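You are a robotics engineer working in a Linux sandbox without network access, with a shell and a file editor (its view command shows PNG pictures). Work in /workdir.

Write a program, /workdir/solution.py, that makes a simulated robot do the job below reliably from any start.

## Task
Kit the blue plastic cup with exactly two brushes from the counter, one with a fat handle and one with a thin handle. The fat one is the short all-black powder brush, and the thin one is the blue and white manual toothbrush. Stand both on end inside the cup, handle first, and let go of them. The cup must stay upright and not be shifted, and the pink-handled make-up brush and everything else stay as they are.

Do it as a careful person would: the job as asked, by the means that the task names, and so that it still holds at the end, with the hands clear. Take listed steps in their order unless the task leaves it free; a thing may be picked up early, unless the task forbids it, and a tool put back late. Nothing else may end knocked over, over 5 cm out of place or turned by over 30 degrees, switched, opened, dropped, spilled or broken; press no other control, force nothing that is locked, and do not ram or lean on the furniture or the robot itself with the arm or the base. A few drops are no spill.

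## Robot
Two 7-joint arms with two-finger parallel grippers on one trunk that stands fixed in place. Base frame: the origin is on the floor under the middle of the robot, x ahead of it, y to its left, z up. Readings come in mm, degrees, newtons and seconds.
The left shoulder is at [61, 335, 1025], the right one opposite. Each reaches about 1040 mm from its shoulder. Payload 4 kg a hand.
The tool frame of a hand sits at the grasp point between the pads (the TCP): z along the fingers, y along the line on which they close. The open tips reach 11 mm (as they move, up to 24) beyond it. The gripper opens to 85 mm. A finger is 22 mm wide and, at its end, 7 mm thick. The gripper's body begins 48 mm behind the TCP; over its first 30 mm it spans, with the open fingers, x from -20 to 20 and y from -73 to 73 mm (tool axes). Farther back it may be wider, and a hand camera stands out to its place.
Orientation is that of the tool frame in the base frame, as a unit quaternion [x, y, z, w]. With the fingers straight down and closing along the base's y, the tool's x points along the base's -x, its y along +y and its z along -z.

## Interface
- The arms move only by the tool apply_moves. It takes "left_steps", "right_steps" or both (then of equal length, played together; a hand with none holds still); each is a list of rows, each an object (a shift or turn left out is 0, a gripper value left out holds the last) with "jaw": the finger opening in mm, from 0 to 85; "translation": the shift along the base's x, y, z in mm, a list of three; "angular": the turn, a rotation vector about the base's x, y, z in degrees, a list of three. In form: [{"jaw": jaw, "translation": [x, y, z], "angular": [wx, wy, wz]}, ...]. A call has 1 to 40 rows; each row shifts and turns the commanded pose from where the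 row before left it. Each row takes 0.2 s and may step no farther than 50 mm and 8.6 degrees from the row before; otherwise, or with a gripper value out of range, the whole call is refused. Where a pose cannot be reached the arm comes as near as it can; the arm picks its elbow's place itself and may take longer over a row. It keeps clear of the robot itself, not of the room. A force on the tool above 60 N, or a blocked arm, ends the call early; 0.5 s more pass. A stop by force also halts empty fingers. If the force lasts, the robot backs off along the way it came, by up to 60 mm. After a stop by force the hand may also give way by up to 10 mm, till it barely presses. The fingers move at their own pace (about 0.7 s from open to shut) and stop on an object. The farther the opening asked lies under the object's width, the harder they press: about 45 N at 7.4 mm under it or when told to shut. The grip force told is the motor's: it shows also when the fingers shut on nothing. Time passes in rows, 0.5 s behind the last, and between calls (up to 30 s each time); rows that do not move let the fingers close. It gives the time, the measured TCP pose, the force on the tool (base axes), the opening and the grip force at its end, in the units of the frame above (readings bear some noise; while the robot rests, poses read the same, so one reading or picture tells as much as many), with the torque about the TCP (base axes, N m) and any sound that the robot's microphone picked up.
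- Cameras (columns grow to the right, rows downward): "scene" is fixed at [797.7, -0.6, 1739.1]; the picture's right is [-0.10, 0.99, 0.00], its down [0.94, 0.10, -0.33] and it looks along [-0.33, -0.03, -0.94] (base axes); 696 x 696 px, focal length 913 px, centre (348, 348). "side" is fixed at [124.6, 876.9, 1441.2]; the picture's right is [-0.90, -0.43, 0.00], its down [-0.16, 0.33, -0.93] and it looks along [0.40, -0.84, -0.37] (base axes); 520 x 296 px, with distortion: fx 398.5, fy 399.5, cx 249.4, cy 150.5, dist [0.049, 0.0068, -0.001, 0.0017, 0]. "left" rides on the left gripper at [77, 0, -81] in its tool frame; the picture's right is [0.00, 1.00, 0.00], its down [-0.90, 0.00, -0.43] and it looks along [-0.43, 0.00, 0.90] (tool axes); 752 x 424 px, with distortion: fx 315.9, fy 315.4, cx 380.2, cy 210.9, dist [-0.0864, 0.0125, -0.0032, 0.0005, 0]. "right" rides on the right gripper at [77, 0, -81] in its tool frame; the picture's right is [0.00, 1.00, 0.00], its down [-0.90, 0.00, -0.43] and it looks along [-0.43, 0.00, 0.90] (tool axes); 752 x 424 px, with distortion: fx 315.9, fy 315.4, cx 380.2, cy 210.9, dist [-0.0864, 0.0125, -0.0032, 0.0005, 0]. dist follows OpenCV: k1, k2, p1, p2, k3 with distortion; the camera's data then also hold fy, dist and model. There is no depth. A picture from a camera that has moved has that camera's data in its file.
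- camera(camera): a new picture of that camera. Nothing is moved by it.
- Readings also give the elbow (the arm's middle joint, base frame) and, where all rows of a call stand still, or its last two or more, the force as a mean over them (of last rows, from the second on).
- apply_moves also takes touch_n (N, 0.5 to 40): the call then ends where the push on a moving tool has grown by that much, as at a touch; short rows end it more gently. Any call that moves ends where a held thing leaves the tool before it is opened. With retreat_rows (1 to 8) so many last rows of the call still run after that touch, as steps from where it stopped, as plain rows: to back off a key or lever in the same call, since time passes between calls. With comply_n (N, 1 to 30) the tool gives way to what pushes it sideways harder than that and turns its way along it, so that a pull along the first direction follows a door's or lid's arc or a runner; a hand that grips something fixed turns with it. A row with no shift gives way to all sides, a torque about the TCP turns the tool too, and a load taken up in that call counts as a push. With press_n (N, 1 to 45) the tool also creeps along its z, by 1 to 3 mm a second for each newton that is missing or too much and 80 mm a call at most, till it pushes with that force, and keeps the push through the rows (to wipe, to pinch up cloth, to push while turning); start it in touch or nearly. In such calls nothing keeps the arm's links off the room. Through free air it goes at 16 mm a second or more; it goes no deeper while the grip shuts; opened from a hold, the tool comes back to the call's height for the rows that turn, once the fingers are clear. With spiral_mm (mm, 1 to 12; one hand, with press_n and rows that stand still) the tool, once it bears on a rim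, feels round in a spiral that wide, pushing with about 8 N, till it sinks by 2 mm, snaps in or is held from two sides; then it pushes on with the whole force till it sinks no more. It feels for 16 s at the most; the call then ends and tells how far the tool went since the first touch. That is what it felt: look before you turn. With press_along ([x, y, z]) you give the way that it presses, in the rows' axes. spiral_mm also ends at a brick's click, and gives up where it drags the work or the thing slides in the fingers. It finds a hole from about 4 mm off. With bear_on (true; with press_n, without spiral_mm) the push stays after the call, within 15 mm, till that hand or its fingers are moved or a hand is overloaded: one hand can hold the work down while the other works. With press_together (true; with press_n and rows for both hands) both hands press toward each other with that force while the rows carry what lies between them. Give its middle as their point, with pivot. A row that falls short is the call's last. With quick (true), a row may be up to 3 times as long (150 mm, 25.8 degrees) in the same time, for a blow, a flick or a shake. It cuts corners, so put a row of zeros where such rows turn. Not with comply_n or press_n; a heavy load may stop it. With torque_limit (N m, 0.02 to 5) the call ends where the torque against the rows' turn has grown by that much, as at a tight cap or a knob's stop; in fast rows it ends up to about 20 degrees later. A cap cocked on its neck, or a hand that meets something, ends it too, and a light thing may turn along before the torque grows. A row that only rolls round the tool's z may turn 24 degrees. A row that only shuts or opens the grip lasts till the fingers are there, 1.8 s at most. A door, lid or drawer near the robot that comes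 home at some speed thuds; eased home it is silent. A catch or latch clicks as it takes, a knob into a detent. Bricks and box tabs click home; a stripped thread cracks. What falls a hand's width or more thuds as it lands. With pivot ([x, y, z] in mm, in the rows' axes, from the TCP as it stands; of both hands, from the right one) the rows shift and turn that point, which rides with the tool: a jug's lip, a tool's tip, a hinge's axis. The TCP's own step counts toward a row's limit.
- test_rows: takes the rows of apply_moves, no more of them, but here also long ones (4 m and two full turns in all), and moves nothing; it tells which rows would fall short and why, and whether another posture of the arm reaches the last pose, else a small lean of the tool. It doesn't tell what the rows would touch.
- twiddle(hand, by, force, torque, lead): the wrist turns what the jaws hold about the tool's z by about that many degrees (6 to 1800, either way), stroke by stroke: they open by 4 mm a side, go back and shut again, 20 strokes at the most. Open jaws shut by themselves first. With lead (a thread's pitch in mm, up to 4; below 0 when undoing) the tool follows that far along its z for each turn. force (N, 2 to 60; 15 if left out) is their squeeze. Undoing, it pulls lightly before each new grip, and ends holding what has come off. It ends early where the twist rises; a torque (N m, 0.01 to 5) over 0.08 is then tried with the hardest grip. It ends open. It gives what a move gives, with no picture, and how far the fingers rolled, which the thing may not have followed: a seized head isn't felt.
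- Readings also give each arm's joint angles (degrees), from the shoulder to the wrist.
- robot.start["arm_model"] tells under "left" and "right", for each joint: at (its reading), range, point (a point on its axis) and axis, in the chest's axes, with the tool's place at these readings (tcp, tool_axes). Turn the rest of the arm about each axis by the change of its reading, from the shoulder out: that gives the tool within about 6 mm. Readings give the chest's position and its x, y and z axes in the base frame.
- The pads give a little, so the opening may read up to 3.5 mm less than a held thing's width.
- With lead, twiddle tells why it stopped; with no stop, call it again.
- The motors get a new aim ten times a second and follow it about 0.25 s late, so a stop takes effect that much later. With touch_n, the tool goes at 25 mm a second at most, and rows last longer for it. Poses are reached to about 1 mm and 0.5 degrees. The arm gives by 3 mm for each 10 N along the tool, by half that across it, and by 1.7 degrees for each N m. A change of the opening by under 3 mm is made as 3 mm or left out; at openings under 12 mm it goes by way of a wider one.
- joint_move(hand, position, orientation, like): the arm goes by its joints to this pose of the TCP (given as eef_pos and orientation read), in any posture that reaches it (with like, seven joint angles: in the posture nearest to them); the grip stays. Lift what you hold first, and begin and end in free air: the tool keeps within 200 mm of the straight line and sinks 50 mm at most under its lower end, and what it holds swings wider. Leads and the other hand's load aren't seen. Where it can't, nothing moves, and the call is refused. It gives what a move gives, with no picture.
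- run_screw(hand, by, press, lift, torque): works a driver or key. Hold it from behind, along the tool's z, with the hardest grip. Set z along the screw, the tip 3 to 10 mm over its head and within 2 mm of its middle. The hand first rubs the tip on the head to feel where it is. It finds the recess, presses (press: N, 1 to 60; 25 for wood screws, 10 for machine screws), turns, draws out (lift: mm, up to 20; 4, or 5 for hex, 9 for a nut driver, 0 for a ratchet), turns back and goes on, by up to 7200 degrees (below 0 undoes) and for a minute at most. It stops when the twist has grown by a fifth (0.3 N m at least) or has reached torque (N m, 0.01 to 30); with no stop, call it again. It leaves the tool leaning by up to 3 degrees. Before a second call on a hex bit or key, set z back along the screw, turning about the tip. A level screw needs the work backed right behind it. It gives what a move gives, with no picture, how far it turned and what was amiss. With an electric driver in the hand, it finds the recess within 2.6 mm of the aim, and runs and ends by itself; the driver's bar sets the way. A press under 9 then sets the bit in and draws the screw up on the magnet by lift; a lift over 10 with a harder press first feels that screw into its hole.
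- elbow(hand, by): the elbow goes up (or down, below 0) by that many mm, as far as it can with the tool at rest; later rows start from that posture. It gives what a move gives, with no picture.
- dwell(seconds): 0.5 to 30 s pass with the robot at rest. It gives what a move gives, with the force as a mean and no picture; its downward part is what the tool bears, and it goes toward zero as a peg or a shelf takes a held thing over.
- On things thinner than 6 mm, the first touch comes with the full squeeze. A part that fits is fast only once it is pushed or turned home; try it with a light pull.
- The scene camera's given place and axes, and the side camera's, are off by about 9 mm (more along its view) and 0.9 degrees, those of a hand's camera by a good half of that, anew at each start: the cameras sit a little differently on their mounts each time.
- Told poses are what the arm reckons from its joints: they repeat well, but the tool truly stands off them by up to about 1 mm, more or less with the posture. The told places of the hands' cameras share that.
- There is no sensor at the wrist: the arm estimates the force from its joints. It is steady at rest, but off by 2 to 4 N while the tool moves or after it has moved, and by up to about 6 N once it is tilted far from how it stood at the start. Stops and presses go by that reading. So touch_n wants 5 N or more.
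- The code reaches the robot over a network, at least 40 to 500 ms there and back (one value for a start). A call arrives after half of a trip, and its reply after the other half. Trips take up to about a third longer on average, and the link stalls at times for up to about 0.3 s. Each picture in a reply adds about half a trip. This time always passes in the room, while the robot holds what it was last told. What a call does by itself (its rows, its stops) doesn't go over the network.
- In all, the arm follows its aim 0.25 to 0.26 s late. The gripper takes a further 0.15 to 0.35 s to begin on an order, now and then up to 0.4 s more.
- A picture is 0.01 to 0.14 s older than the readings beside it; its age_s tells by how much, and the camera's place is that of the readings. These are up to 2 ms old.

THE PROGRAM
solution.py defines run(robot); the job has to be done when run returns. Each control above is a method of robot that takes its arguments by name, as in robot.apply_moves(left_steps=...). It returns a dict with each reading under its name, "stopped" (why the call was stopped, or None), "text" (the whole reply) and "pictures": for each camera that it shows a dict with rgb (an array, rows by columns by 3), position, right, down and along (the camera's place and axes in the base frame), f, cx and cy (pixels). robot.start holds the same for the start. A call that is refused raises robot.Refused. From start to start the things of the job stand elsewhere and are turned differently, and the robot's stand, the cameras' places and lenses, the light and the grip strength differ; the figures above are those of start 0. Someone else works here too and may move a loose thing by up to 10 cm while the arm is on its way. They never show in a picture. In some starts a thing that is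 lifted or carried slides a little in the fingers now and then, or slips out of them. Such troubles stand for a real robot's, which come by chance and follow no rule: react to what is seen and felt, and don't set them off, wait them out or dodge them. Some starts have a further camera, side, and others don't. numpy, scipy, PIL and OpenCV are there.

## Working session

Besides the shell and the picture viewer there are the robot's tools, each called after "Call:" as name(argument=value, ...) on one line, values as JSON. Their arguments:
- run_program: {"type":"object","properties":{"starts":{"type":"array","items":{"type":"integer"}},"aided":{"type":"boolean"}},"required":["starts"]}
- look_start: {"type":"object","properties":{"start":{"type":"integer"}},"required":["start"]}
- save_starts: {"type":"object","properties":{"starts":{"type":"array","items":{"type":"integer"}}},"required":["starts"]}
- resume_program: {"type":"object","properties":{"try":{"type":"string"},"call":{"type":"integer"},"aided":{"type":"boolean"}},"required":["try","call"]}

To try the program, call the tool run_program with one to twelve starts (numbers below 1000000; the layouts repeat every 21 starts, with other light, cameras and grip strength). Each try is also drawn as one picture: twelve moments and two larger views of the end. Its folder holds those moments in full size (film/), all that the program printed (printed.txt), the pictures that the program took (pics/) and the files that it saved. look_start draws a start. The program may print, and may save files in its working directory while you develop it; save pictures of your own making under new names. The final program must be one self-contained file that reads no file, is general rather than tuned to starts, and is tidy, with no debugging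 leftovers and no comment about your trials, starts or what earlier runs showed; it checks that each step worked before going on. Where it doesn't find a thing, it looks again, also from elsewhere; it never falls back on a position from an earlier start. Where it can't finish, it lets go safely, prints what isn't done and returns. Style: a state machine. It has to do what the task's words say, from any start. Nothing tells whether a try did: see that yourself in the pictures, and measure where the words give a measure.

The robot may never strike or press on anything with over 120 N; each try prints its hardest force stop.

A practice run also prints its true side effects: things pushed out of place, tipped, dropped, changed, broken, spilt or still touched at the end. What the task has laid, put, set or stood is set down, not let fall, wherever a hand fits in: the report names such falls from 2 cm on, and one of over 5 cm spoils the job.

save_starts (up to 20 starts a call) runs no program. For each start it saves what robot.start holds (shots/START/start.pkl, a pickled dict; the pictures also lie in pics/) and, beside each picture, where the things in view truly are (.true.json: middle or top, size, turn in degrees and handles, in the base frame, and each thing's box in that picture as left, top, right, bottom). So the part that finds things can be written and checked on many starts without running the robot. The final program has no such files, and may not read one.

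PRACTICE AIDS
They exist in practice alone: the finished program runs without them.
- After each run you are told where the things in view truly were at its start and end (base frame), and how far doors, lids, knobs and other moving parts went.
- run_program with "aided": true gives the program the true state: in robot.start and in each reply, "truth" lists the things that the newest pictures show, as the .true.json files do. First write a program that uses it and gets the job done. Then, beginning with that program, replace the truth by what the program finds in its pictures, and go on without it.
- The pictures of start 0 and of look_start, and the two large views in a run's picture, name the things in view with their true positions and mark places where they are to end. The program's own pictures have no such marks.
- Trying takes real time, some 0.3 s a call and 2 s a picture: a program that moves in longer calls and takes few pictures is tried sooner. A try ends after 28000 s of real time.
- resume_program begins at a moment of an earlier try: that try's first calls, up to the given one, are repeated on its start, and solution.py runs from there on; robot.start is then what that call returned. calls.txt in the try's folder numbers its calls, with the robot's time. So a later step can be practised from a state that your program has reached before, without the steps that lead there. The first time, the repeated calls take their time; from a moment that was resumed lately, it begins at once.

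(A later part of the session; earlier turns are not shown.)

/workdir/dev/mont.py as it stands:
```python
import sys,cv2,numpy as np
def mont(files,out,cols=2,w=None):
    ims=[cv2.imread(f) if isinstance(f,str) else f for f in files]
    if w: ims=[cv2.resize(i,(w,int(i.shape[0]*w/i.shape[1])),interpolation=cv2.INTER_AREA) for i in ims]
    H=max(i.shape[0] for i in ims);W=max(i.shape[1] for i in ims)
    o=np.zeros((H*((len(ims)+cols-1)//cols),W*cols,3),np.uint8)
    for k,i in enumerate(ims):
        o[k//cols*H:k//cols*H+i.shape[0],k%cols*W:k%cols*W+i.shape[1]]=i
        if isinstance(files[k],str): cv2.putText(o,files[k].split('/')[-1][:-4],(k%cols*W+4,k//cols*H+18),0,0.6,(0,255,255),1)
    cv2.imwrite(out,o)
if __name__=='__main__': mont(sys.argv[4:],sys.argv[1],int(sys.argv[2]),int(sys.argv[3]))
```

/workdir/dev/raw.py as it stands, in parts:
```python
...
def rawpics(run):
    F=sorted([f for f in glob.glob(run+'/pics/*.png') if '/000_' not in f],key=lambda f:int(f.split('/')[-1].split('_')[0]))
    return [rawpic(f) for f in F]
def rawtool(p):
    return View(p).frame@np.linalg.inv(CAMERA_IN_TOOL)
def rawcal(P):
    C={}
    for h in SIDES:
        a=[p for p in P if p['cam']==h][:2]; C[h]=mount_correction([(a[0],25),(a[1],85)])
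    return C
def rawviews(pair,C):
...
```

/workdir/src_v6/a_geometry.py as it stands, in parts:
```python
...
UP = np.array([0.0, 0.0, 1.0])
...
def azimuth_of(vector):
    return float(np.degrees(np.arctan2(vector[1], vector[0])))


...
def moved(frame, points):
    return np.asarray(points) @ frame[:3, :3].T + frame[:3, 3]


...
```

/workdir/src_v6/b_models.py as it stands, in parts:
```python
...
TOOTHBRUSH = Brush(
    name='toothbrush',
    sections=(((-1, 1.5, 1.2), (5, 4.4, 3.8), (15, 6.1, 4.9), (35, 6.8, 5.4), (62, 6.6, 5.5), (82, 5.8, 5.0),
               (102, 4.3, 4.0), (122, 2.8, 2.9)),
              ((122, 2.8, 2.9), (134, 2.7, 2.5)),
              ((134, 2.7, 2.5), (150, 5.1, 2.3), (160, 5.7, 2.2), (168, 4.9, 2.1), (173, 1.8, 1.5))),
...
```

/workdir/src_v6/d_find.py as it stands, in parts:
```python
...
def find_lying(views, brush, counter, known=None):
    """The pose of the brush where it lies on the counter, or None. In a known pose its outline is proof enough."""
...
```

Call:
run_program(starts=[432,433,434,435,436,437,438,439,440,441,442,443], aided=false)

```text
start 432: the program ran to its end; ended at 206 s after 101 calls; force stops 0; side effects: none; picture: runs/028_start432/film.png
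truly, at the start (base frame, mm): toothbrush middle [697.0, 43.0, 866.0], turned -11.0 degrees; beaker top [792.0, 80.0, 864.0], turned -48.0 degrees; powder brush middle [664.0, -170.0, 872.0], turned -91.0 degrees; makeup brush middle [675.0, -78.0, 876.0], turned 0.0 degrees
truly, at the end (base frame, mm): toothbrush middle [816.0, 81.0, 941.0], turned -69.0 degrees; beaker top [792.0, 80.0, 864.0], turned -48.0 degrees; powder brush middle [797.0, 71.0, 926.0], turned 51.0 degrees; yellow sponge middle [900.0, -529.0, 873.0]; lid middle [1000.0, -520.0, 908.0], turned -90.0 degrees; rinsing jug middle [997.0, -679.0, 925.0], turned -145.0 degrees; clay mask jar middle [1000.0, -520.0, 885.0], turned -90.0 degrees; hairbrush middle [916.0, -300.0, 880.0], turned -82.0 degrees
truly, parts that move: top vanity drawer slides from 0 (shut) to 575 (open) mm: 0 at the start, 0 to 0 on the way, 0 at the end; dryer switch slides from 0 (shut) to 16 (open) mm: -0 at the start, -0 to -0 on the way, -0 at the end
The powder brush stands in the cup.
The toothbrush stands in the cup.

start 433: the program ran to its end; ended at 401 s after 186 calls; force stops 0; side effects: none; picture: runs/028_start433/film.png
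truly, at the start (base frame, mm): toothbrush middle [697.0, 93.0, 866.0], turned -11.0 degrees; beaker top [774.0, -205.0, 864.0], turned -81.0 degrees; powder brush middle [664.0, -120.0, 872.0], turned -91.0 degrees; plastic cup middle [774.0, -205.0, 910.0], turned -81.0 degrees; makeup brush middle [675.0, -28.0, 876.0], turned 0.0 degrees
truly, at the end (base frame, mm): toothbrush middle [765.0, -183.0, 940.0], turned 7.0 degrees; beaker top [774.0, -205.0, 864.0], turned -81.0 degrees; powder brush middle [781.0, -206.0, 925.0], turned 109.0 degrees; yellow sponge middle [900.0, -480.0, 873.0]; rinsing jug middle [997.0, -629.0, 925.0], turned -145.0 degrees; lid middle [1000.0, -470.0, 908.0], turned -90.0 degrees; clay mask jar middle [1000.0, -470.0, 885.0], turned -90.0 degrees; plastic cup middle [774.0, -205.0, 910.0], turned -81.0 degrees; hairbrush middle [916.0, -250.0, 880.0], turned -82.0 degrees
truly, parts that move: top vanity drawer slides from 0 (shut) to 575 (open) mm: 0 at the start, 0 to 0 on the way, 0 at the end; dryer switch slides from 0 (shut) to 16 (open) mm: -0 at the start, -0 to -0 on the way, -0 at the end; toothbrush button slides from 0 (shut) to 2 (open) mm: -0 at the start, -0 to -0 on the way, -0 at the end
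Setback in TAKE: stopped in row 6 (left hand): the held thing left the tool; the commanded pose is now the measured one
Setback in TAKE: stopped in row 6 (left hand): the held thing left the tool; the commanded pose is now the measured one
Setback in CARRY: stopped in row 5 (left hand): the held thing left the tool; the commanded pose is now the measured one
The powder brush stands in the cup.
The toothbrush stands in the cup.

start 434: the program ran to its end; ended at 260 s after 120 calls; force stops 0; side effects: none; picture: runs/028_start434/film.png
truly, at the start (base frame, mm): toothbrush middle [697.0, 93.0, 866.0], turned -11.0 degrees; beaker top [768.0, 60.0, 864.0], turned -113.0 degrees; powder brush middle [664.0, -120.0, 872.0], turned -91.0 degrees; makeup brush middle [675.0, -28.0, 876.0], turned 0.0 degrees; plastic cup middle [768.0, 60.0, 910.0], turned -113.0 degrees
truly, at the end (base frame, mm): toothbrush middle [790.0, 55.0, 940.0], turned -46.0 degrees; beaker top [768.0, 60.0, 864.0], turned -113.0 degrees; powder brush middle [777.0, 66.0, 927.0], turned 86.0 degrees; yellow sponge middle [900.0, -479.0, 873.0]; rinsing jug middle [997.0, -629.0, 925.0], turned -145.0 degrees; lid middle [1000.0, -470.0, 908.0], turned -90.0 degrees; clay mask jar middle [1000.0, -470.0, 885.0], turned -90.0 degrees; hairbrush middle [916.0, -250.0, 880.0], turned -82.0 degrees
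truly, parts that move: top vanity drawer slides from 0 (shut) to 575 (open) mm: 0 at the start, 0 to 0 on the way, 0 at the end; dryer switch slides from 0 (shut) to 16 (open) mm: -0 at the start, -0 to -0 on the way, -0 at the end
The powder brush stands in the cup.
The toothbrush stands in the cup.

start 435: the program ran to its end; ended at 419 s after 214 calls; force stops 0; side effects: none; picture: runs/028_start435/film.png
truly, at the start (base frame, mm): toothbrush middle [697.0, 93.0, 866.0], turned -11.0 degrees; beaker top [610.0, 45.0, 864.0], turned 69.0 degrees; powder brush middle [664.0, -120.0, 872.0], turned -91.0 degrees; plastic cup middle [610.0, 45.0, 910.0], turned 69.0 degrees; makeup brush middle [675.0, -28.0, 876.0], turned 0.0 degrees
truly, at the end (base frame, mm): toothbrush middle [589.0, 69.0, 949.0], turned 29.0 degrees; beaker top [611.0, 45.0, 864.0], turned 70.0 degrees; powder brush middle [618.0, 51.0, 926.0], turned 134.0 degrees; yellow sponge middle [900.0, -480.0, 873.0]; rinsing jug middle [997.0, -629.0, 925.0], turned -145.0 degrees; lid middle [1000.0, -470.0, 908.0], turned -90.0 degrees; clay mask jar middle [1000.0, -470.0, 885.0], turned -90.0 degrees; hairbrush middle [916.0, -250.0, 880.0], turned -82.0 degrees
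truly, parts that move: top vanity drawer slides from 0 (shut) to 575 (open) mm: 0 at the start, 0 to 0 on the way, 0 at the end; second vanity drawer slides from 0 (shut) to 575 (open) mm: 0 at the start, 0 to 0 on the way, 0 at the end; dryer switch slides from 0 (shut) to 16 (open) mm: -0 at the start, -0 to -0 on the way, -0 at the end
Setback in TAKE: stopped in row 6 (left hand): the held thing left the tool; the commanded pose is now the measured one
Setback in CARRY: stopped in row 7 (left hand): the held thing left the tool; the commanded pose is now the measured one
Setback in TAKE: stopped in row 5 (left hand): the held thing left the tool; the commanded pose is now the measured one
The powder brush stands in the cup.
The toothbrush stands in the cup.

start 436: the program ran to its end; ended at 684 s after 321 calls; force stops 0; side effects: none; picture: runs/028_start436/film.png
truly, at the start (base frame, mm): toothbrush middle [747.0, 93.0, 866.0], turned -11.0 degrees; beaker top [861.0, -135.0, 864.0], turned -93.0 degrees; powder brush middle [714.0, -120.0, 872.0], turned -91.0 degrees; makeup brush middle [725.0, -28.0, 876.0], turned 0.0 degrees
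truly, at the end (base frame, mm): toothbrush middle [778.0, 150.0, 866.0], turned -11.0 degrees; beaker top [861.0, -135.0, 864.0], turned -93.0 degrees; powder brush middle [871.0, -132.0, 926.0], turned 96.0 degrees; yellow sponge middle [950.0, -480.0, 873.0]; rinsing jug middle [1047.0, -629.0, 925.0], turned -145.0 degrees; lid middle [1050.0, -470.0, 908.0], turned -90.0 degrees; clay mask jar middle [1050.0, -470.0, 885.0], turned -90.0 degrees
truly, parts that move: top vanity drawer slides from 0 (shut) to 575 (open) mm: 0 at the start, 0 to 0 on the way, 0 at the end; second vanity drawer slides from 0 (shut) to 575 (open) mm: 0 at the start, 0 to 0 on the way, 0 at the end; dryer switch slides from 0 (shut) to 16 (open) mm: -0 at the start, -0 to -0 on the way, -0 at the end; toothbrush button slides from 0 (shut) to 2 (open) mm: -0 at the start, -0 to -0 on the way, -0 at the end; third vanity drawer slides from 0 (shut) to 575 (open) mm: 0 at the start, 0 to 0 on the way, 0 at the end
Setback in CARRY: stopped in row 8 (left hand): the held thing left the tool; the commanded pose is now the measured one
Setback in TAKE: stopped in row 5 (right hand): the held thing left the tool; the commanded pose is now the measured one
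Setback in LAY_DOWN: stopped in row 6 (left hand): the held thing left the tool; the commanded pose is now the measured one
The powder brush stands in the cup.
Not done with the toothbrush: too many tries in PLAN.

start 437: the program ran to its end; ended at 244 s after 109 calls; force stops 0; side effects: none; picture: runs/028_start437/film.png
truly, at the start (base frame, mm): toothbrush middle [697.0, 143.0, 866.0], turned -11.0 degrees; beaker top [808.0, -144.0, 864.0], turned -99.0 degrees; powder brush middle [664.0, -70.0, 872.0], turned -91.0 degrees
truly, at the end (base frame, mm): toothbrush middle [799.0, -160.0, 942.0], turned -68.0 degrees; beaker top [808.0, -144.0, 864.0], turned -99.0 degrees; powder brush middle [818.0, -142.0, 926.0], turned 116.0 degrees; yellow sponge middle [900.0, -430.0, 873.0]; rinsing jug middle [997.0, -579.0, 925.0], turned -145.0 degrees; lid middle [1000.0, -420.0, 908.0], turned -90.0 degrees; clay mask jar middle [1000.0, -420.0, 885.0], turned -90.0 degrees
truly, parts that move: top vanity drawer slides from 0 (shut) to 575 (open) mm: 0 at the start, 0 to 0 on the way, 0 at the end; dryer switch slides from 0 (shut) to 16 (open) mm: -0 at the start, -0 to -0 on the way, -0 at the end; second vanity drawer slides from 0 (shut) to 575 (open) mm: 0 at the start, 0 to 0 on the way, 0 at the end; toothbrush button slides from 0 (shut) to 2 (open) mm: -0 at the start, -0 to -0 on the way, -0 at the end
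The powder brush stands in the cup.
The toothbrush stands in the cup.

start 438: the program ran to its end; ended at 292 s after 131 calls; force stops 0; side effects: none; picture: runs/028_start438/film.png
truly, at the start (base frame, mm): toothbrush middle [747.0, 93.0, 866.0], turned -11.0 degrees; beaker top [808.0, 151.0, 864.0], turned -96.0 degrees; powder brush middle [714.0, -120.0, 872.0], turned -91.0 degrees
truly, at the end (base frame, mm): toothbrush middle [826.0, 149.0, 941.0], turned 142.0 degrees; beaker top [808.0, 151.0, 864.0], turned -96.0 degrees; powder brush middle [810.0, 142.0, 925.0], turned 50.0 degrees; yellow sponge middle [950.0, -480.0, 873.0]; rinsing jug middle [1047.0, -629.0, 925.0], turned -145.0 degrees; lid middle [1050.0, -470.0, 908.0], turned -90.0 degrees; clay mask jar middle [1050.0, -470.0, 885.0], turned -90.0 degrees
truly, parts that move: top vanity drawer slides from 0 (shut) to 575 (open) mm: 0 at the start, 0 to 0 on the way, 0 at the end; dryer switch slides from 0 (shut) to 16 (open) mm: -0 at the start, -0 to -0 on the way, -0 at the end
Setback in LAY_DOWN: stopped in row 11 (right hand): the held thing left the tool; the commanded pose is now the measured one
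The powder brush stands in the cup.
The toothbrush stands in the cup.

start 439: the program ran to its end; ended at 228 s after 116 calls; force stops 0; side effects: none; picture: runs/028_start439/film.png
truly, at the start (base frame, mm): toothbrush middle [747.0, 93.0, 866.0], turned -11.0 degrees; beaker top [852.0, -211.0, 864.0], turned 2.0 degrees; powder brush middle [714.0, -120.0, 872.0], turned -91.0 degrees
truly, at the end (base frame, mm): toothbrush middle [832.0, -208.0, 941.0], turned -9.0 degrees; beaker top [852.0, -211.0, 864.0], turned 2.0 degrees; powder brush middle [863.0, -211.0, 926.0], turned 70.0 degrees; yellow sponge middle [950.0, -480.0, 873.0]; rinsing jug middle [1047.0, -629.0, 925.0], turned -145.0 degrees; lid middle [1050.0, -470.0, 908.0], turned -90.0 degrees; plastic cup middle [852.0, -211.0, 910.0], turned 2.0 degrees; clay mask jar middle [1050.0, -470.0, 885.0], turned -90.0 degrees
truly, parts that move: top vanity drawer slides from 0 (shut) to 575 (open) mm: 0 at the start, 0 to 0 on the way, 0 at the end; second vanity drawer slides from 0 (shut) to 575 (open) mm: 0 at the start, 0 to 0 on the way, 0 at the end; dryer switch slides from 0 (shut) to 16 (open) mm: -0 at the start, -0 to -0 on the way, -0 at the end; toothbrush button slides from 0 (shut) to 2 (open) mm: -0 at the start, -0 to -0 on the way, -0 at the end; third vanity drawer slides from 0 (shut) to 575 (open) mm: 0 at the start, 0 to 0 on the way, 0 at the end
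The powder brush stands in the cup.
The toothbrush stands in the cup.

start 440: the program ran to its end; ended at 224 s after 106 calls; force stops 0; side effects: none; picture: runs/028_start440/film.png
truly, at the start (base frame, mm): toothbrush middle [747.0, 93.0, 866.0], turned -11.0 degrees; beaker top [852.0, 87.0, 864.0], turned 5.0 degrees; powder brush middle [714.0, -120.0, 872.0], turned -91.0 degrees
truly, at the end (base frame, mm): toothbrush middle [871.0, 95.0, 941.0], turned 0.0 degrees; beaker top [852.0, 87.0, 864.0], turned 5.0 degrees; powder brush middle [859.0, 76.0, 927.0], turned 42.0 degrees; yellow sponge middle [950.0, -480.0, 873.0]; rinsing jug middle [1047.0, -629.0, 925.0], turned -145.0 degrees; lid middle [1050.0, -470.0, 908.0], turned -90.0 degrees; clay mask jar middle [1050.0, -470.0, 885.0], turned -90.0 degrees
truly, parts that move: top vanity drawer slides from 0 (shut) to 575 (open) mm: 0 at the start, 0 to 0 on the way, 0 at the end; second vanity drawer slides from 0 (shut) to 575 (open) mm: 0 at the start, 0 to 0 on the way, 0 at the end; dryer switch slides from 0 (shut) to 16 (open) mm: -0 at the start, -0 to -0 on the way, -0 at the end; third vanity drawer slides from 0 (shut) to 575 (open) mm: 0 at the start, 0 to 0 on the way, 0 at the end
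The powder brush stands in the cup.
The toothbrush stands in the cup.

start 441: the program ran to its end; ended at 322 s after 128 calls; force stops 0; side effects: none; picture: runs/028_start441/film.png
truly, at the start (base frame, mm): toothbrush middle [697.0, 43.0, 866.0], turned -11.0 degrees; beaker top [762.0, -9.0, 864.0], turned 93.0 degrees; powder brush middle [664.0, -170.0, 872.0], turned -91.0 degrees; makeup brush middle [675.0, -78.0, 876.0], turned 0.0 degrees; plastic cup middle [762.0, -9.0, 910.0], turned 93.0 degrees
truly, at the end (base frame, mm): toothbrush middle [759.0, -27.0, 943.0], turned -11.0 degrees; beaker top [762.0, -9.0, 864.0], turned 93.0 degrees; powder brush middle [772.0, -6.0, 926.0], turned 129.0 degrees; yellow sponge middle [900.0, -530.0, 873.0]; lid middle [1000.0, -520.0, 908.0], turned -90.0 degrees; rinsing jug middle [997.0, -679.0, 925.0], turned -145.0 degrees; clay mask jar middle [1000.0, -520.0, 885.0], turned -90.0 degrees; hairbrush middle [916.0, -300.0, 880.0], turned -82.0 degrees
truly, parts that move: top vanity drawer slides from 0 (shut) to 575 (open) mm: 0 at the start, 0 to 0 on the way, 0 at the end; second vanity drawer slides from 0 (shut) to 575 (open) mm: 0 at the start, 0 to 0 on the way, 0 at the end; dryer switch slides from 0 (shut) to 16 (open) mm: -0 at the start, -0 to -0 on the way, -0 at the end
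The powder brush stands in the cup.
The toothbrush stands in the cup.

start 442: the program ran to its end; ended at 247 s after 128 calls; force stops 0; side effects: none; picture: runs/028_start442/film.png
truly, at the start (base frame, mm): toothbrush middle [697.0, 143.0, 866.0], turned -11.0 degrees; beaker top [790.0, 205.0, 864.0], turned 92.0 degrees; powder brush middle [664.0, -70.0, 872.0], turned -91.0 degrees; makeup brush middle [675.0, 22.0, 876.0], turned 0.0 degrees; plastic cup middle [790.0, 205.0, 910.0], turned 92.0 degrees
truly, at the end (base frame, mm): toothbrush middle [807.0, 211.0, 943.0], turned 95.0 degrees; beaker top [790.0, 205.0, 864.0], turned 92.0 degrees; powder brush middle [798.0, 196.0, 926.0], turned 68.0 degrees; yellow sponge middle [900.0, -430.0, 873.0]; rinsing jug middle [997.0, -579.0, 925.0], turned -145.0 degrees; lid middle [1000.0, -420.0, 908.0], turned -90.0 degrees; clay mask jar middle [1000.0, -420.0, 885.0], turned -90.0 degrees; plastic cup middle [790.0, 205.0, 910.0], turned 92.0 degrees
truly, parts that move: top vanity drawer slides from 0 (shut) to 575 (open) mm: 0 at the start, 0 to 0 on the way, 0 at the end; second vanity drawer slides from 0 (shut) to 575 (open) mm: 0 at the start, 0 to 0 on the way, 0 at the end; dryer switch slides from 0 (shut) to 16 (open) mm: -0 at the start, -0 to -0 on the way, -0 at the end; third vanity drawer slides from 0 (shut) to 575 (open) mm: 0 at the start, 0 to 0 on the way, 0 at the end
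Setback in TAKE: stopped in row 6 (left hand): the held thing left the tool; the commanded pose is now the measured one
The powder brush stands in the cup.
The toothbrush stands in the cup.

start 443: the program ran to its end; ended at 629 s after 246 calls; force stops 0; side effects: none; picture: runs/028_start443/film.png
truly, at the start (base frame, mm): toothbrush middle [747.0, 93.0, 866.0], turned -11.0 degrees; beaker top [758.0, 250.0, 864.0], turned 151.0 degrees; powder brush middle [714.0, -120.0, 872.0], turned -91.0 degrees; plastic cup middle [758.0, 250.0, 910.0], turned 151.0 degrees
truly, at the end (base frame, mm): toothbrush middle [777.0, 254.0, 943.0], turned 58.0 degrees; beaker top [758.0, 250.0, 864.0], turned 151.0 degrees; powder brush middle [759.0, 244.0, 925.0], turned 65.0 degrees; yellow sponge middle [950.0, -479.0, 873.0]; plastic cup middle [758.0, 250.0, 910.0], turned 151.0 degrees; rinsing jug middle [1047.0, -629.0, 925.0], turned -145.0 degrees; lid middle [1050.0, -470.0, 908.0], turned -90.0 degrees; clay mask jar middle [1050.0, -470.0, 885.0], turned -90.0 degrees
truly, parts that move: top vanity drawer slides from 0 (shut) to 575 (open) mm: 0 at the start, 0 to 0 on the way, 0 at the end; second vanity drawer slides from 0 (shut) to 575 (open) mm: 0 at the start, 0 to 0 on the way, 0 at the end; dryer switch slides from 0 (shut) to 16 (open) mm: -0 at the start, -0 to -0 on the way, -0 at the end; third vanity drawer slides from 0 (shut) to 575 (open) mm: 0 at the start, 0 to 0 on the way, 0 at the end
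Setback in TAKE: stopped in row 5 (left hand): the held thing left the tool; the commanded pose is now the measured one
The powder brush stands in the cup.
The toothbrush stands in the cup.
```

```bash
cd /workdir; ls runs/027_start420 runs/027_start420/film; ls runs/027_start420/pics | tail -8
```

```text
runs/027_start420:
calls.txt
film
film.png
pics
printed.txt
solution.py

runs/027_start420/film:
00_0s.png
01_16s.png
02_41s.png
03_52s.png
04_66s.png
05_86s.png
06_101s.png
07_119s.png
08_145s.png
09_168s.png
10_204s.png
11_226s.png
123_right.json
123_right.png
130_left.json
130_left.png
131_right.json
131_right.png
137_right.json
137_right.png
```

```bash
cd /workdir; md5sum solution.py; cut -c1-170 runs/028_start436/calls.txt | sed -n 45,330p
```

```text
bc41ac8d90567733e217551c6888bc92  solution.py
45 83.4 s apply_moves
46 85.1 s apply_moves
47 85.2 s camera
48 85.5 s camera
49 85.7 s test_rows
50 89.8 s apply_moves
51 89.9 s test_rows
52 95.8 s apply_moves
53 95.9 s camera
54 98.8 s test_rows
55 101.0 s apply_moves
56 101.1 s test_rows
57 104.4 s apply_moves
58 104.5 s camera
59 104.8 s camera
60 120.7 s test_rows
61 124.1 s apply_moves
62 124.3 s test_rows
63 124.4 s test_rows
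64 127.7 s apply_moves
65 127.8 s camera
66 133.3 s apply_moves
67 135.6 s apply_moves
68 135.7 s camera
69 138.5 s apply_moves
70 142.0 s apply_moves
71 143.0 s apply_moves
72 143.2 s camera
73 143.4 s test_rows
74 147.6 s apply_moves
75 149.0 s apply_moves
76 149.2 s test_rows
77 151.9 s apply_moves
78 152.0 s camera
79 152.3 s camera
80 162.5 s test_rows
81 165.1 s apply_moves
82 165.3 s test_rows
83 165.4 s test_rows
84 168.2 s apply_moves
85 168.3 s camera
86 174.1 s apply_moves
87 176.3 s apply_moves
88 176.5 s camera
89 180.5 s apply_moves
90 184.0 s apply_moves
91 185.0 s apply_moves
92 185.2 s camera
93 186.5 s apply_moves
94 187.9 s apply_moves
95 189.8 s apply_moves
96 191.8 s test_rows
97 194.3 s apply_moves
98 195.3 s apply_moves
99 195.4 s test_rows
100 198.5 s apply_moves
101 200.2 s apply_moves
102 200.3 s test_rows
103 203.6 s apply_moves
104 203.7 s camera
105 204.0 s camera
106 213.2 s test_rows
107 216.6 s apply_moves
108 216.8 s test_rows
109 216.9 s test_rows
110 220.1 s apply_moves
111 220.2 s camera
112 227.3 s test_rows
113 227.4 s test_rows
114 228.9 s apply_moves
115 229.0 s camera
116 233.4 s apply_moves
117 235.6 s apply_moves
118 235.8 s camera
119 238.4 s test_rows
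120 243.3 s apply_moves
121 244.9 s apply_moves
122 245.1 s test_rows
123 247.7 s apply_moves
124 247.9 s camera
125 248.1 s camera
126 254.7 s test_rows
127 257.4 s apply_moves
128 257.6 s test_rows
129 257.7 s test_rows
130 261.4 s apply_moves
131 261.5 s camera
132 268.1 s test_rows
133 268.3 s test_rows
134 269.7 s apply_moves
135 269.9 s camera
136 274.2 s apply_moves
137 276.7 s apply_moves
138 276.9 s camera
139 279.4 s test_rows
140 283.5 s apply_moves
141 284.9 s apply_moves
142 285.1 s test_rows
143 288.5 s apply_moves
144 288.7 s camera
145 288.9 s camera
146 298.6 s test_rows
147 302.1 s apply_moves
148 302.3 s test_rows
149 302.4 s test_rows
150 305.5 s apply_moves
151 305.7 s camera
152 310.0 s apply_moves
153 313.0 s apply_moves
154 313.1 s camera
155 316.8 s apply_moves
156 320.3 s apply_moves
157 322.1 s apply_moves
158 322.2 s camera
159 323.6 s apply_moves
160 325.0 s apply_moves
161 326.6 s apply_moves
162 327.7 s apply_moves
163 327.8 s test_rows
164 331.7 s apply_moves
165 333.4 s apply_moves
166 333.5 s test_rows
167 336.9 s apply_moves
168 337.1 s camera
169 337.3 s camera
170 345.5 s test_rows
171 349.0 s apply_moves
172 349.1 s test_rows
173 349.3 s test_rows
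174 352.0 s apply_moves
175 352.1 s camera
176 356.9 s apply_moves
177 359.2 s apply_moves
178 359.4 s camera
179 361.9 s apply_moves
180 365.5 s apply_moves
181 366.6 s apply_moves
182 366.7 s camera
183 368.1 s apply_moves
184 369.5 s apply_moves
185 371.3 s apply_moves
186 373.0 s test_rows
187 375.0 s apply_moves
188 376.1 s apply_moves
189 376.2 s test_rows
190 379.5 s apply_moves
191 381.3 s apply_moves
192 381.4 s test_rows
193 384.7 s apply_moves
194 384.8 s camera
195 385.1 s camera
196 393.8 s test_rows
197 397.2 s apply_moves
198 397.4 s test_rows
199 397.5 s test_rows
200 400.6 s apply_moves
201 400.8 s camera
202 407.7 s test_rows
203 407.9 s test_rows
204 409.3 s apply_moves
205 409.4 s camera
206 414.6 s apply_moves
207 416.9 s apply_moves
208 417.0 s camera
209 422.5 s test_rows
210 428.1 s apply_moves
211 428.3 s test_rows
212 428.6 s test_rows
213 432.0 s apply_moves
214 432.1 s camera
215 439.6 s test_rows
216 442.8 s apply_moves
217 442.9 s test_rows
218 443.1 s test_rows
219 447.9 s apply_moves
220 449.6 s apply_moves
221 449.7 s camera
222 454.2 s apply_moves
223 456.6 s apply_moves
224 456.7 s camera
225 461.8 s test_rows
226 467.5 s apply_moves
227 467.6 s test_rows
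228 467.8 s test_rows
229 471.1 s apply_moves
230 471.3 s camera
231 478.5 s test_rows
232 481.8 s apply_moves
233 481.9 s test_rows
234 482.0 s test_rows
235 486.9 s apply_moves
236 488.6 s apply_moves
237 488.7 s camera
238 493.0 s apply_moves
239 495.2 s apply_moves
240 495.4 s camera
241 500.6 s test_rows
242 506.3 s apply_moves
243 506.4 s test_rows
244 506.6 s test_rows
245 509.9 s apply_moves
246 510.1 s camera
247 517.7 s test_rows
248 520.9 s apply_moves
249 521.1 s test_rows
250 521.2 s test_rows
251 526.1 s apply_moves
252 527.5 s apply_moves
253 527.6 s camera
254 534.2 s test_rows
255 534.3 s test_rows
256 535.7 s apply_moves
257 535.9 s camera
258 541.0 s apply_moves
259 543.2 s apply_moves
260 543.4 s camera
261 548.8 s test_rows
262 554.5 s apply_moves
263 554.6 s test_rows
264 554.7 s test_rows
265 558.1 s apply_moves
266 558.2 s camera
267 565.7 s test_rows
268 569.0 s apply_moves
269 569.1 s test_rows
270 569.2 s test_rows
271 574.1 s apply_moves
272 575.8 s apply_moves
273 575.9 s camera
274 580.0 s apply_moves
275 582.2 s apply_moves
276 582.4 s camera
277 584.0 s test_rows
278 588.4 s apply_moves
279 590.1 s apply_moves
280 590.2 s test_rows
281 592.9 s apply_moves
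282 593.0 s camera
283 593.2 s camera
284 599.9 s test_rows
285 602.5 s apply_moves
286 602.7 s test_rows
287 602.8 s test_rows
288 606.3 s apply_moves
289 606.5 s camera
290 610.7 s apply_moves
291 612.9 s apply_moves
292 613.1 s camera
293 618.4 s test_rows
294 624.1 s apply_moves
295 624.2 s test_rows
296 624.4 s test_rows
297 627.7 s apply_moves
298 627.9 s camera
299 635.4 s test_rows
300 638.7 s apply_moves
301 638.8 s test_rows
302 639.0 s test_rows
303 643.8 s apply_moves
304 645.5 s apply_moves
305 645.6 s camera
306 652.7 s test_rows
307 652.8 s test_rows
308 654.3 s apply_moves
309 654.4 s camera
310 659.4 s apply_moves
311 661.6 s apply_moves
312 661.7 s camera
313 666.9 s test_rows
314 672.5 s apply_moves
315 672.7 s test_rows
316 672.9 s test_rows
317 676.2 s apply_moves
318 676.3 s camera
319 680.2 s apply_moves
320 680.3 s test_rows
321 683.6 s apply_moves
```

View /workdir/runs/028_start436/film.png

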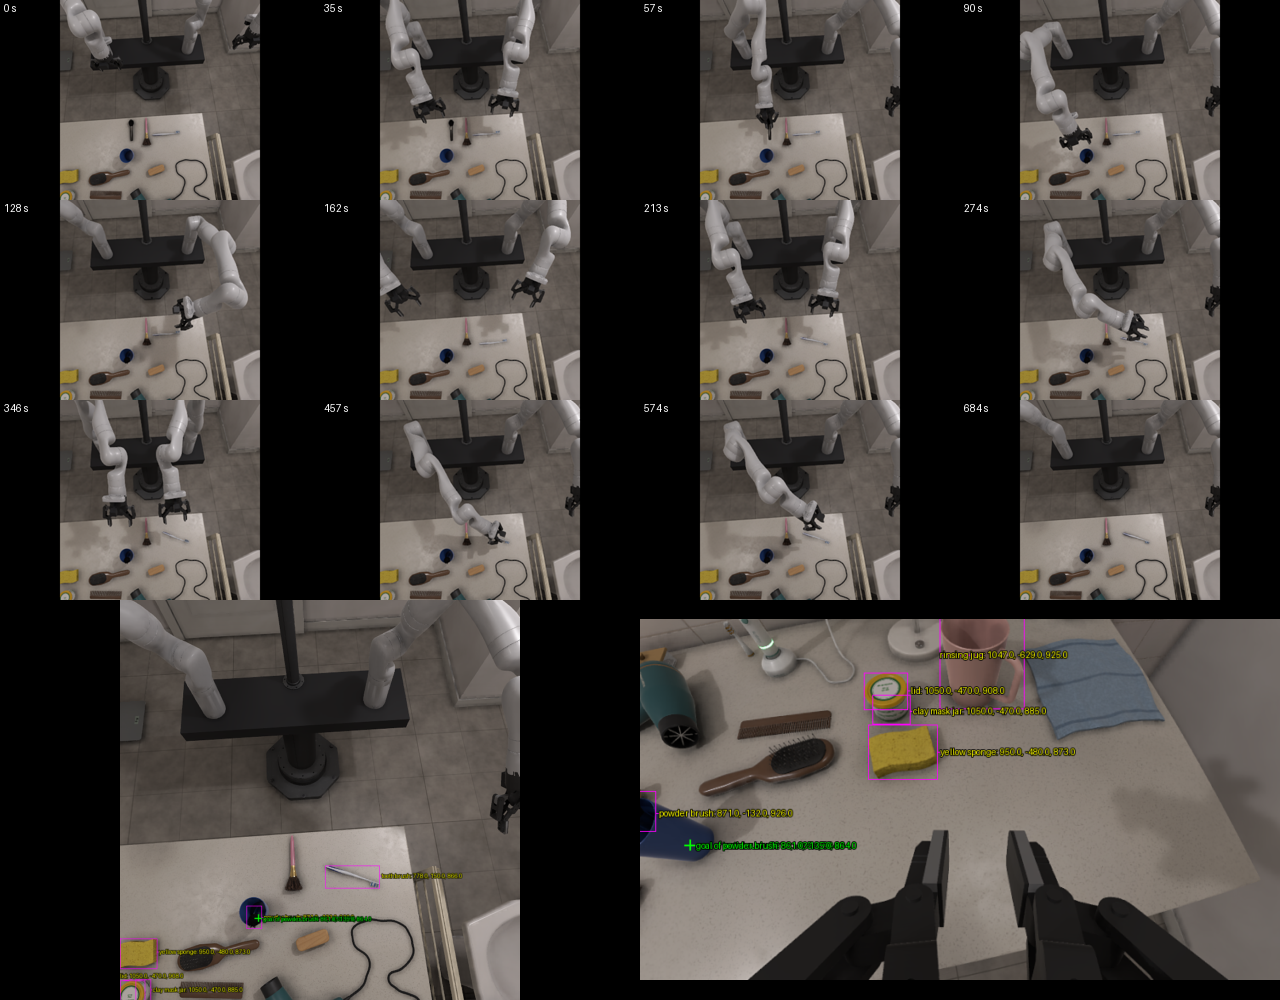

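```bash
cd /workdir; cat dev/raw.py; cat dev/wrap.py; ls runs/028_start436/pics | grep png | tr '\n' ' '; cat dev/sub.py
```

```text
exec(open('/workdir/dev/base.py').read())
import json
def rawpic(f):
    p=json.load(open(f[:-4]+'.json')); p['rgb']=cv2.imread(f)[...,::-1].copy(); p['file']=f; p['cam']=f.split('_')[-1][:-4]; return p
def rawpics(run):
    F=sorted([f for f in glob.glob(run+'/pics/*.png') if '/000_' not in f],key=lambda f:int(f.split('/')[-1].split('_')[0]))
    return [rawpic(f) for f in F]
def rawtool(p):
    return View(p).frame@np.linalg.inv(CAMERA_IN_TOOL)
def rawcal(P):
    C={}
    for h in SIDES:
        a=[p for p in P if p['cam']==h][:2]; C[h]=mount_correction([(a[0],25),(a[1],85)])
    return C
def rawviews(pair,C):
    out=[]
    for p in pair:
        v=View(p,C[p['cam']]); m=v.cover([PALM-4*UP],rawtool(p),6)
        for q in pair:
            m|=v.cover(finger_parts(85),rawtool(q),3)
            if q is not p: m|=v.cover(HAND_PARTS,rawtool(q),3)
        out.append(v.without(m))
    return out


# ======== development logging ========
import pickle, time, traceback, os
np.set_printoptions(precision=1, suppress=True, linewidth=200)
_LOG = []; _F = open('dev.txt', 'w'); _TRUTH = {}
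def _p(*a): print(*a, file=_F, flush=True)
class _Proxy:
    def __init__(s, r): s._r = r; s.start = r.start; s.Refused = r.Refused; s.note(r.start)
    def note(s, r):
        for t in r.get('truth', []): _TRUTH[t['name']] = t
    def __getattr__(s, n):
        f = getattr(s._r, n)
        def g(**k):
            r = f(**k); s.note(r)
            if n == 'test_rows' and 'every row is in reach' not in r['text']: _p('     test_rows:', r['text'][:260].replace('\n', ' '))
            if n == 'joint_move': _p('     joint_move', k)
            if r.get('stopped'): _p('     stopped:', r['stopped'][:200], 't', r.get('t'))
            if n != 'camera': _LOG.append((n, k, {a: b for a, b in r.items() if a != 'pictures'}))
            return r
        return g
def _err(name, frame, brush):
    t = _TRUTH.get(name)
    if t is None or frame is None: return ''
    return f"err {moved(frame, UP * brush.length / 2) - t['centre']} tilt {np.degrees(np.arccos(frame[2, 2])):.1f} true {t['tilt']}"
_last = []; _depth = [0]
_bf = best_fit; _ff = fit_outline
def best_fit(*a, **k):
    _depth[0] += 1; f = _bf(*a, **k); _depth[0] -= 1; _last.append(f); return f
def fit_outline(*a, **k):
    f = _ff(*a, **k)
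    if not _depth[0]: _last.append(f)
    return f
def _two(): return ' / '.join(f'{f.values} {f.share:.2f} n{f.count} s{f.score:.0f}' for f in _last)
def _q(): return f'share {_last[-1].share:.2f} n {_last[-1].count}' if _last else ''
_fo = lies_at
def lies_at(view, brush, lying):
    _last.clear(); r = _fo(view, brush, lying)
    _p('     lies_at', r, _two()); return r
class _Job(Job):
    def __init__(s, r):
        super().__init__(r); pic = s.rig.picture
        def picture(hand):
            p = pic(hand)
            _LOG.append(('picture', hand, dict(meta={k: v for k, v in p.items() if k != 'rgb'}, readings={a: b for a, b in s.rig.readings.items() if a not in ('pictures', 'arm_model')},
                 state=s.now, brush=s.brush and s.brush.name, held=s.held, lying=s.lying, cup=s.scene.cup, counter=s.scene.counter, hand=s.grasp and s.grasp.hand,
                 let_go={b.name: f for b, f in s.let_go.items()}, standing={b.name: f for b, f in s.scene.standing.items()}, truth=dict(_TRUTH), corrections=dict(s.rig.corrections))))
            return p
        s.rig.picture = picture
    def step(s, state):
        s.now = state.name; t0 = time.time()
        _p(f"{state.name} {s.brush and s.brush.name} t={s.rig.readings['t']} pic#{sum(e[0] == 'picture' for e in _LOG)}")
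        n = super().step(state)
        if state is State.PLAN and n is State.APPROACH: _p('    ', tuple(s.grasp), 'room', round(float(grip_room(s.scene, s.hand, s.grip(), s.brush, s.lying)), 1))
        if state in (State.CARRY, State.AIM) and s.way: _p('     way', round(float(s.way.cost), 1), 'az', round(s.way.azimuth), s.way.values, 'q', s.rig.readings[s.hand + '_joint angles'])
        if state in (State.TAKE, State.LOWER): _p('     gap', s.rig.gap(s.hand), 'tcp', s.rig.tool(s.hand)[:3, 3], 'F', s.rig.readings[s.hand + '_force'], 'off', s.rig.tool(s.hand)[:3, 3] - s.way.tools[-1][:3, 3] if state is State.LOWER else '')
        return n
    def touch_down(s, goal):
        r = super().touch_down(goal); _p('     touch_down', r, s.rig.tool(s.hand)[:3, 3] - goal[:3, 3], 'counter', round(s.scene.counter, 1)); return r
    def see_cup(s, v):
        _last.clear(); r = super().see_cup(v); t = _TRUTH.get('plastic cup')
        _p('     cup', r if r is None else round(r, 1), s.scene.cup, _q(), '' if t is None or r is None else f"err {s.scene.cup + 50 * UP - t['centre']}"); return r
    def see_lying(s, v, k=None):
        _last.clear(); r = super().see_lying(v, k)
        _p('     lying', r, *([moved(s.lying, UP * s.brush.length / 2), round(azimuth_of(s.lying[:3, 2]), 1), _err(s.brush.name, s.lying, s.brush)] if r else []), [round(f.share, 2) for f in _last]); return r
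    def see_standing(s, v, b):
        _last.clear(); r = super().see_standing(v, b); _p('     standing', b.name, r, _two(), _err(b.name, s.scene.standing.get(b), b)); return r
    def see_held(s, v):
        _last.clear(); r = super().see_held(v); _p('     held', r if r is None else round(r, 1), _two(), _err(s.brush.name, s.rig.tool(s.hand) @ s.held, s.brush)); return r
def run(robot):
    t0 = time.time()
    try: _Job(_Proxy(robot)).run()
    except Exception: traceback.print_exc(); _p(traceback.format_exc())
    finally:
        pickle.dump(_LOG, open('log.pkl', 'wb')); _p('real', round(time.time() - t0), 'cpu', round(time.process_time()))
000_left.png 000_right.png 000_scene.png 000_side.png 005_right.png 007_right.png 013_left.png 015_left.png 016_left.png 017_right.png 025_right.png 028_right.png 034_right.png 044_left.png 045_right.png 050_left.png 051_right.png 059_left.png 060_right.png 067_right.png 073_left.png 074_right.png 082_left.png 086_left.png 091_left.png 098_left.png 099_right.png 106_left.png 110_left.png 115_left.png 128_left.png 129_right.png 136_right.png 141_right.png 144_right.png 151_left.png 152_right.png 159_right.png 163_right.png 167_right.png 173_left.png 174_right.png 182_right.png 185_right.png 190_right.png 200_left.png 201_right.png 208_left.png 211_left.png 216_left.png 228_left.png 230_right.png 236_right.png 241_right.png 244_right.png 251_left.png 258_right.png 262_right.png 268_left.png 276_right.png 279_right.png 286_left.png 293_right.png 297_right.png 301_right.png 307_left.png 315_right.png 318_right.png 324_left.png 325_right.png 332_right.png 335_right.png 341_left.png 349_right.png 353_right.png 356_right.png 363_left.png def sub(f,a,b):
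    f='/workdir/src/'+f if '/' not in f else f
    s=open(f).read(); assert s.count(a)==1,(f,a,s.count(a)); open(f,'w').write(s.replace(a,b))
```

```bash
cd /workdir; cat dev/base.py; cat > dev/t40.py <<'E'
exec(open('/workdir/dev/raw.py').read())
import sys
run=sys.argv[1]; first=int(sys.argv[2])
P=rawpics(run); C=rawcal(P)
for h in C: print(h, C[h][:3,3], Rotation.from_matrix(C[h][:3,:3]).as_rotvec(degrees=True))
for p in P:
    n=int(p['file'].split('/')[-1].split('_')[0])
    if n<first: continue
    V=rawviews([p],C); t=rawtool(p)
    L=find_lying(V,TOOTHBRUSH,860.)
    print(n,p['cam'],'tcp',t[:3,3].round(),'az',round(azimuth_of(t[:3,2])),'dip',round(-np.degrees(np.arcsin(t[2,2]))), None if L is None else (moved(L,UP*86).round(1),round(azimuth_of(L[:3,2]),1)))
E
python3 dev/t40.py runs/028_start436 70
```

```text
import sys,glob,pickle,time
for f in sorted(glob.glob('/workdir/src/*.py')): exec(compile(open(f).read(),f,'exec'))
sys.path.insert(0,'/workdir/dev')
from mont import mont
np.set_printoptions(precision=2,suppress=True,linewidth=170)
def shots(run):
    out=[];last=None
    for tag,r in pickle.load(open(run+'/log.pkl','rb')):
        if 'left_eef_pos' in r: last=r
        for c,p in r.get('pictures',{}).items(): out.append((c,p,last,{t['name']:t for t in r.get('truth',[])}))
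    return out
def draw(im,view,parts,frame,col,k=1,org=(0,0)):
    pts,n=outline(view,parts,frame,spacing=3)
    for u in view.distort(view.project(moved(frame,pts))):
        q=(u-org+0.5)*k-0.5
        cv2.circle(im,(int(round(q[0]*16)),int(round(q[1]*16))),int(16*max(0.6,0.3*k)),col,-1,cv2.LINE_AA,4)
def zoom(p,x0,y0,x1,y1,k,g=0.6):
    im=(255*(p['rgb'][y0:y1,x0:x1,::-1]/255.)**g).astype(np.uint8)
    return cv2.resize(im,None,fx=k,fy=k,interpolation=cv2.INTER_CUBIC)
def calib(pairs):
    s=[]
    for p,gap in pairs:
        v=View(p); v.frame=v.to_camera=np.eye(4); s.append((v,finger_parts(gap)[:10]))
    T=np.linalg.inv(CAMERA_IN_TOOL)
    f=best_fit(s,'dark',lambda x: pose(x[:3],turn(x[3:]))@T,[(a,b,c,0,0,0) for a in(-4,4) for b in(-4,4) for c in(-10,0,10)],[3.5,3.5,7,.3,.3,.3],(20,12,8,5,3,2,2),prior=np.zeros(6))
    return np.linalg.inv(pose(f.values[:3],turn(f.values[3:]))),f
def tcp(r,h): return pose(r[h+'_eef_pos'],Rotation.from_quat(r[h+'_orientation']).as_matrix())
left [2.59 1.38 3.63] [-0.28  0.22 -0.16]
right [-6.4   1.84 -0.56] [ 0.1  -0.43 -0.41]
73 left tcp [ 681.  170. 1090.] az -15 dip 50 (array([750.7,  92.5, 866.5]), 90.6)
74 right tcp [ 680. -170. 1089.] az 15 dip 50 (array([750. ,  79.4, 866.5]), 90.4)
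82 left tcp [ 700.  137. 1107.] az -89 dip 56 (array([751.6,  91.5, 866.5]), 90.6)
86 left tcp [752. 134. 942.] az -89 dip 56 (array([750.8,  92.3, 866.5]), 89.8)
91 left tcp [752. 135. 893.] az -90 dip 56 None
98 left tcp [ 640.  270. 1140.] az -30 dip 48 (array([805.5, 121.4, 866.5]), 91.5)
99 right tcp [ 640. -270. 1140.] az 30 dip 48 (array([804.7, 122. , 866.5]), 91.2)
106 left tcp [ 752.  163. 1106.] az -79 dip 48 (array([806.9, 129.8, 866.5]), 91.7)
110 left tcp [805. 175. 941.] az -78 dip 48 (array([805.8, 130.7, 866.6]), 90.9)
115 left tcp [804. 176. 892.] az -79 dip 48 (array([805.7, 129.4, 866.5]), 91.1)
128 left tcp [ 680.  170. 1090.] az -15 dip 50 (array([792.9, 135.1, 866.5]), 74.6)
129 right tcp [ 680. -170. 1090.] az 15 dip 50 (array([790.9, 130.9, 866.5]), 74.2)
136 right tcp [ 776.  156. 1104.] az 69 dip 35 (array([797.8, 150.1, 866.5]), 73.5)
141 right tcp [ 774.  168. 1103.] az 69 dip 35 (array([797.7, 150.3, 866.5]), 73.4)
144 right tcp [807. 182. 938.] az 68 dip 35 None
151 left tcp [ 641.  270. 1140.] az -30 dip 48 (array([793.2, 136.6, 866.5]), 74.6)
152 right tcp [ 640. -270. 1140.] az 30 dip 48 (array([791.7, 132.4, 866.5]), 73.7)
159 right tcp [ 776.  155. 1104.] az 69 dip 35 (array([797.8, 150. , 866.5]), 73.4)
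163 right tcp [ 775.  167. 1104.] az 68 dip 35 (array([797.8, 150.3, 866.5]), 73.4)
167 right tcp [807. 181. 938.] az 69 dip 35 None
173 left tcp [ 720.  130. 1130.] az 5 dip 40 (array([790.1, 127.1, 866.5]), 74.5)
174 right tcp [ 720. -130. 1131.] az -5 dip 40 (array([788.7, 124.7, 866.5]), 74.2)
182 right tcp [ 744.  122. 1105.] az 64 dip 48 (array([790.7, 125.1, 866.5]), 74.5)
185 right tcp [795. 143. 941.] az 64 dip 48 (array([792.5, 134.3, 866.5]), 74.0)
190 right tcp [796. 152. 892.] az 63 dip 48 (array([792.3, 134.6, 866.5]), 73.5)
200 left tcp [ 720.  130. 1130.] az 5 dip 40 (array([774.3, 147.5, 866.5]), 63.5)
201 right tcp [ 720. -130. 1130.] az -5 dip 40 (array([772.7, 144. , 866.5]), 63.6)
208 left tcp [ 743.  204. 1106.] az 58 dip 48 (array([773.8, 146.2, 866.5]), 63.6)
211 left tcp [789. 178. 942.] az 58 dip 48 None
216 left tcp [788. 179. 893.] az 58 dip 48 None
228 left tcp [ 681.  170. 1090.] az -15 dip 50 (array([771.7, 142.5, 866.5]), 68.6)
230 right tcp [ 680. -171. 1090.] az 15 dip 50 (array([772.7, 146.4, 866.5]), 67.9)
236 right tcp [ 734.  149. 1106.] az 63 dip 48 (array([774.8, 148.4, 866.5]), 68.3)
241 right tcp [ 734.  149. 1106.] az 63 dip 48 (array([772. , 140.8, 866.5]), 68.4)
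244 right tcp [782. 167. 940.] az 63 dip 48 (array([778.3, 157.4, 866.5]), 67.6)
251 left tcp [ 750.  211. 1106.] az 57 dip 48 (array([771.2, 142.2, 866.5]), 68.6)
258 right tcp [ 733.  149. 1107.] az 63 dip 48 (array([772. , 140.6, 866.5]), 68.4)
262 right tcp [784. 173. 941.] az 63 dip 48 (array([778.1, 157.5, 866.5]), 67.6)
268 left tcp [ 750.  211. 1106.] az 58 dip 48 (array([771. , 141.9, 866.5]), 68.6)
276 right tcp [ 733.  149. 1107.] az 64 dip 48 (array([771.9, 140.6, 866.5]), 68.4)
279 right tcp [784. 173. 940.] az 63 dip 48 (array([778.3, 157.6, 866.5]), 67.6)
286 left tcp [ 750.  211. 1105.] az 57 dip 48 (array([770.9, 142. , 866.5]), 68.6)
293 right tcp [ 733.  149. 1107.] az 63 dip 48 (array([774.7, 148.3, 866.5]), 68.2)
297 right tcp [ 734.  148. 1107.] az 63 dip 48 (array([771.7, 140.3, 866.5]), 68.4)
301 right tcp [782. 167. 941.] az 63 dip 48 (array([778.3, 157.4, 866.5]), 67.6)
307 left tcp [ 750.  211. 1106.] az 57 dip 48 (array([771.1, 142. , 866.5]), 68.6)
315 right tcp [ 732.  149. 1106.] az 63 dip 48 (array([771.9, 140.2, 866.5]), 68.5)
318 right tcp [784. 173. 941.] az 63 dip 48 (array([778. , 157.3, 866.5]), 67.7)
324 left tcp [ 640.  270. 1140.] az -30 dip 48 (array([775.2, 151.1, 866.5]), 68.6)
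325 right tcp [ 640. -270. 1140.] az 30 dip 48 (array([771.3, 141.9, 866.5]), 67.9)
332 right tcp [ 733.  149. 1105.] az 63 dip 48 (array([772. , 140.4, 866.5]), 68.4)
335 right tcp [782. 167. 942.] az 63 dip 48 (array([778. , 157.4, 866.5]), 67.7)
341 left tcp [ 750.  211. 1106.] az 58 dip 48 (array([771.1, 142. , 866.5]), 68.6)
349 right tcp [ 733.  149. 1106.] az 63 dip 48 (array([772.1, 140.8, 866.5]), 68.5)
353 right tcp [ 735.  148. 1106.] az 63 dip 48 (array([774.9, 148.4, 866.5]), 68.2)
356 right tcp [784. 173. 941.] az 63 dip 48 (array([775.1, 150.9, 866.5]), 67.6)
363 left tcp [ 751.  211. 1105.] az 58 dip 48 (array([771.2, 142. , 866.5]), 68.6)
```

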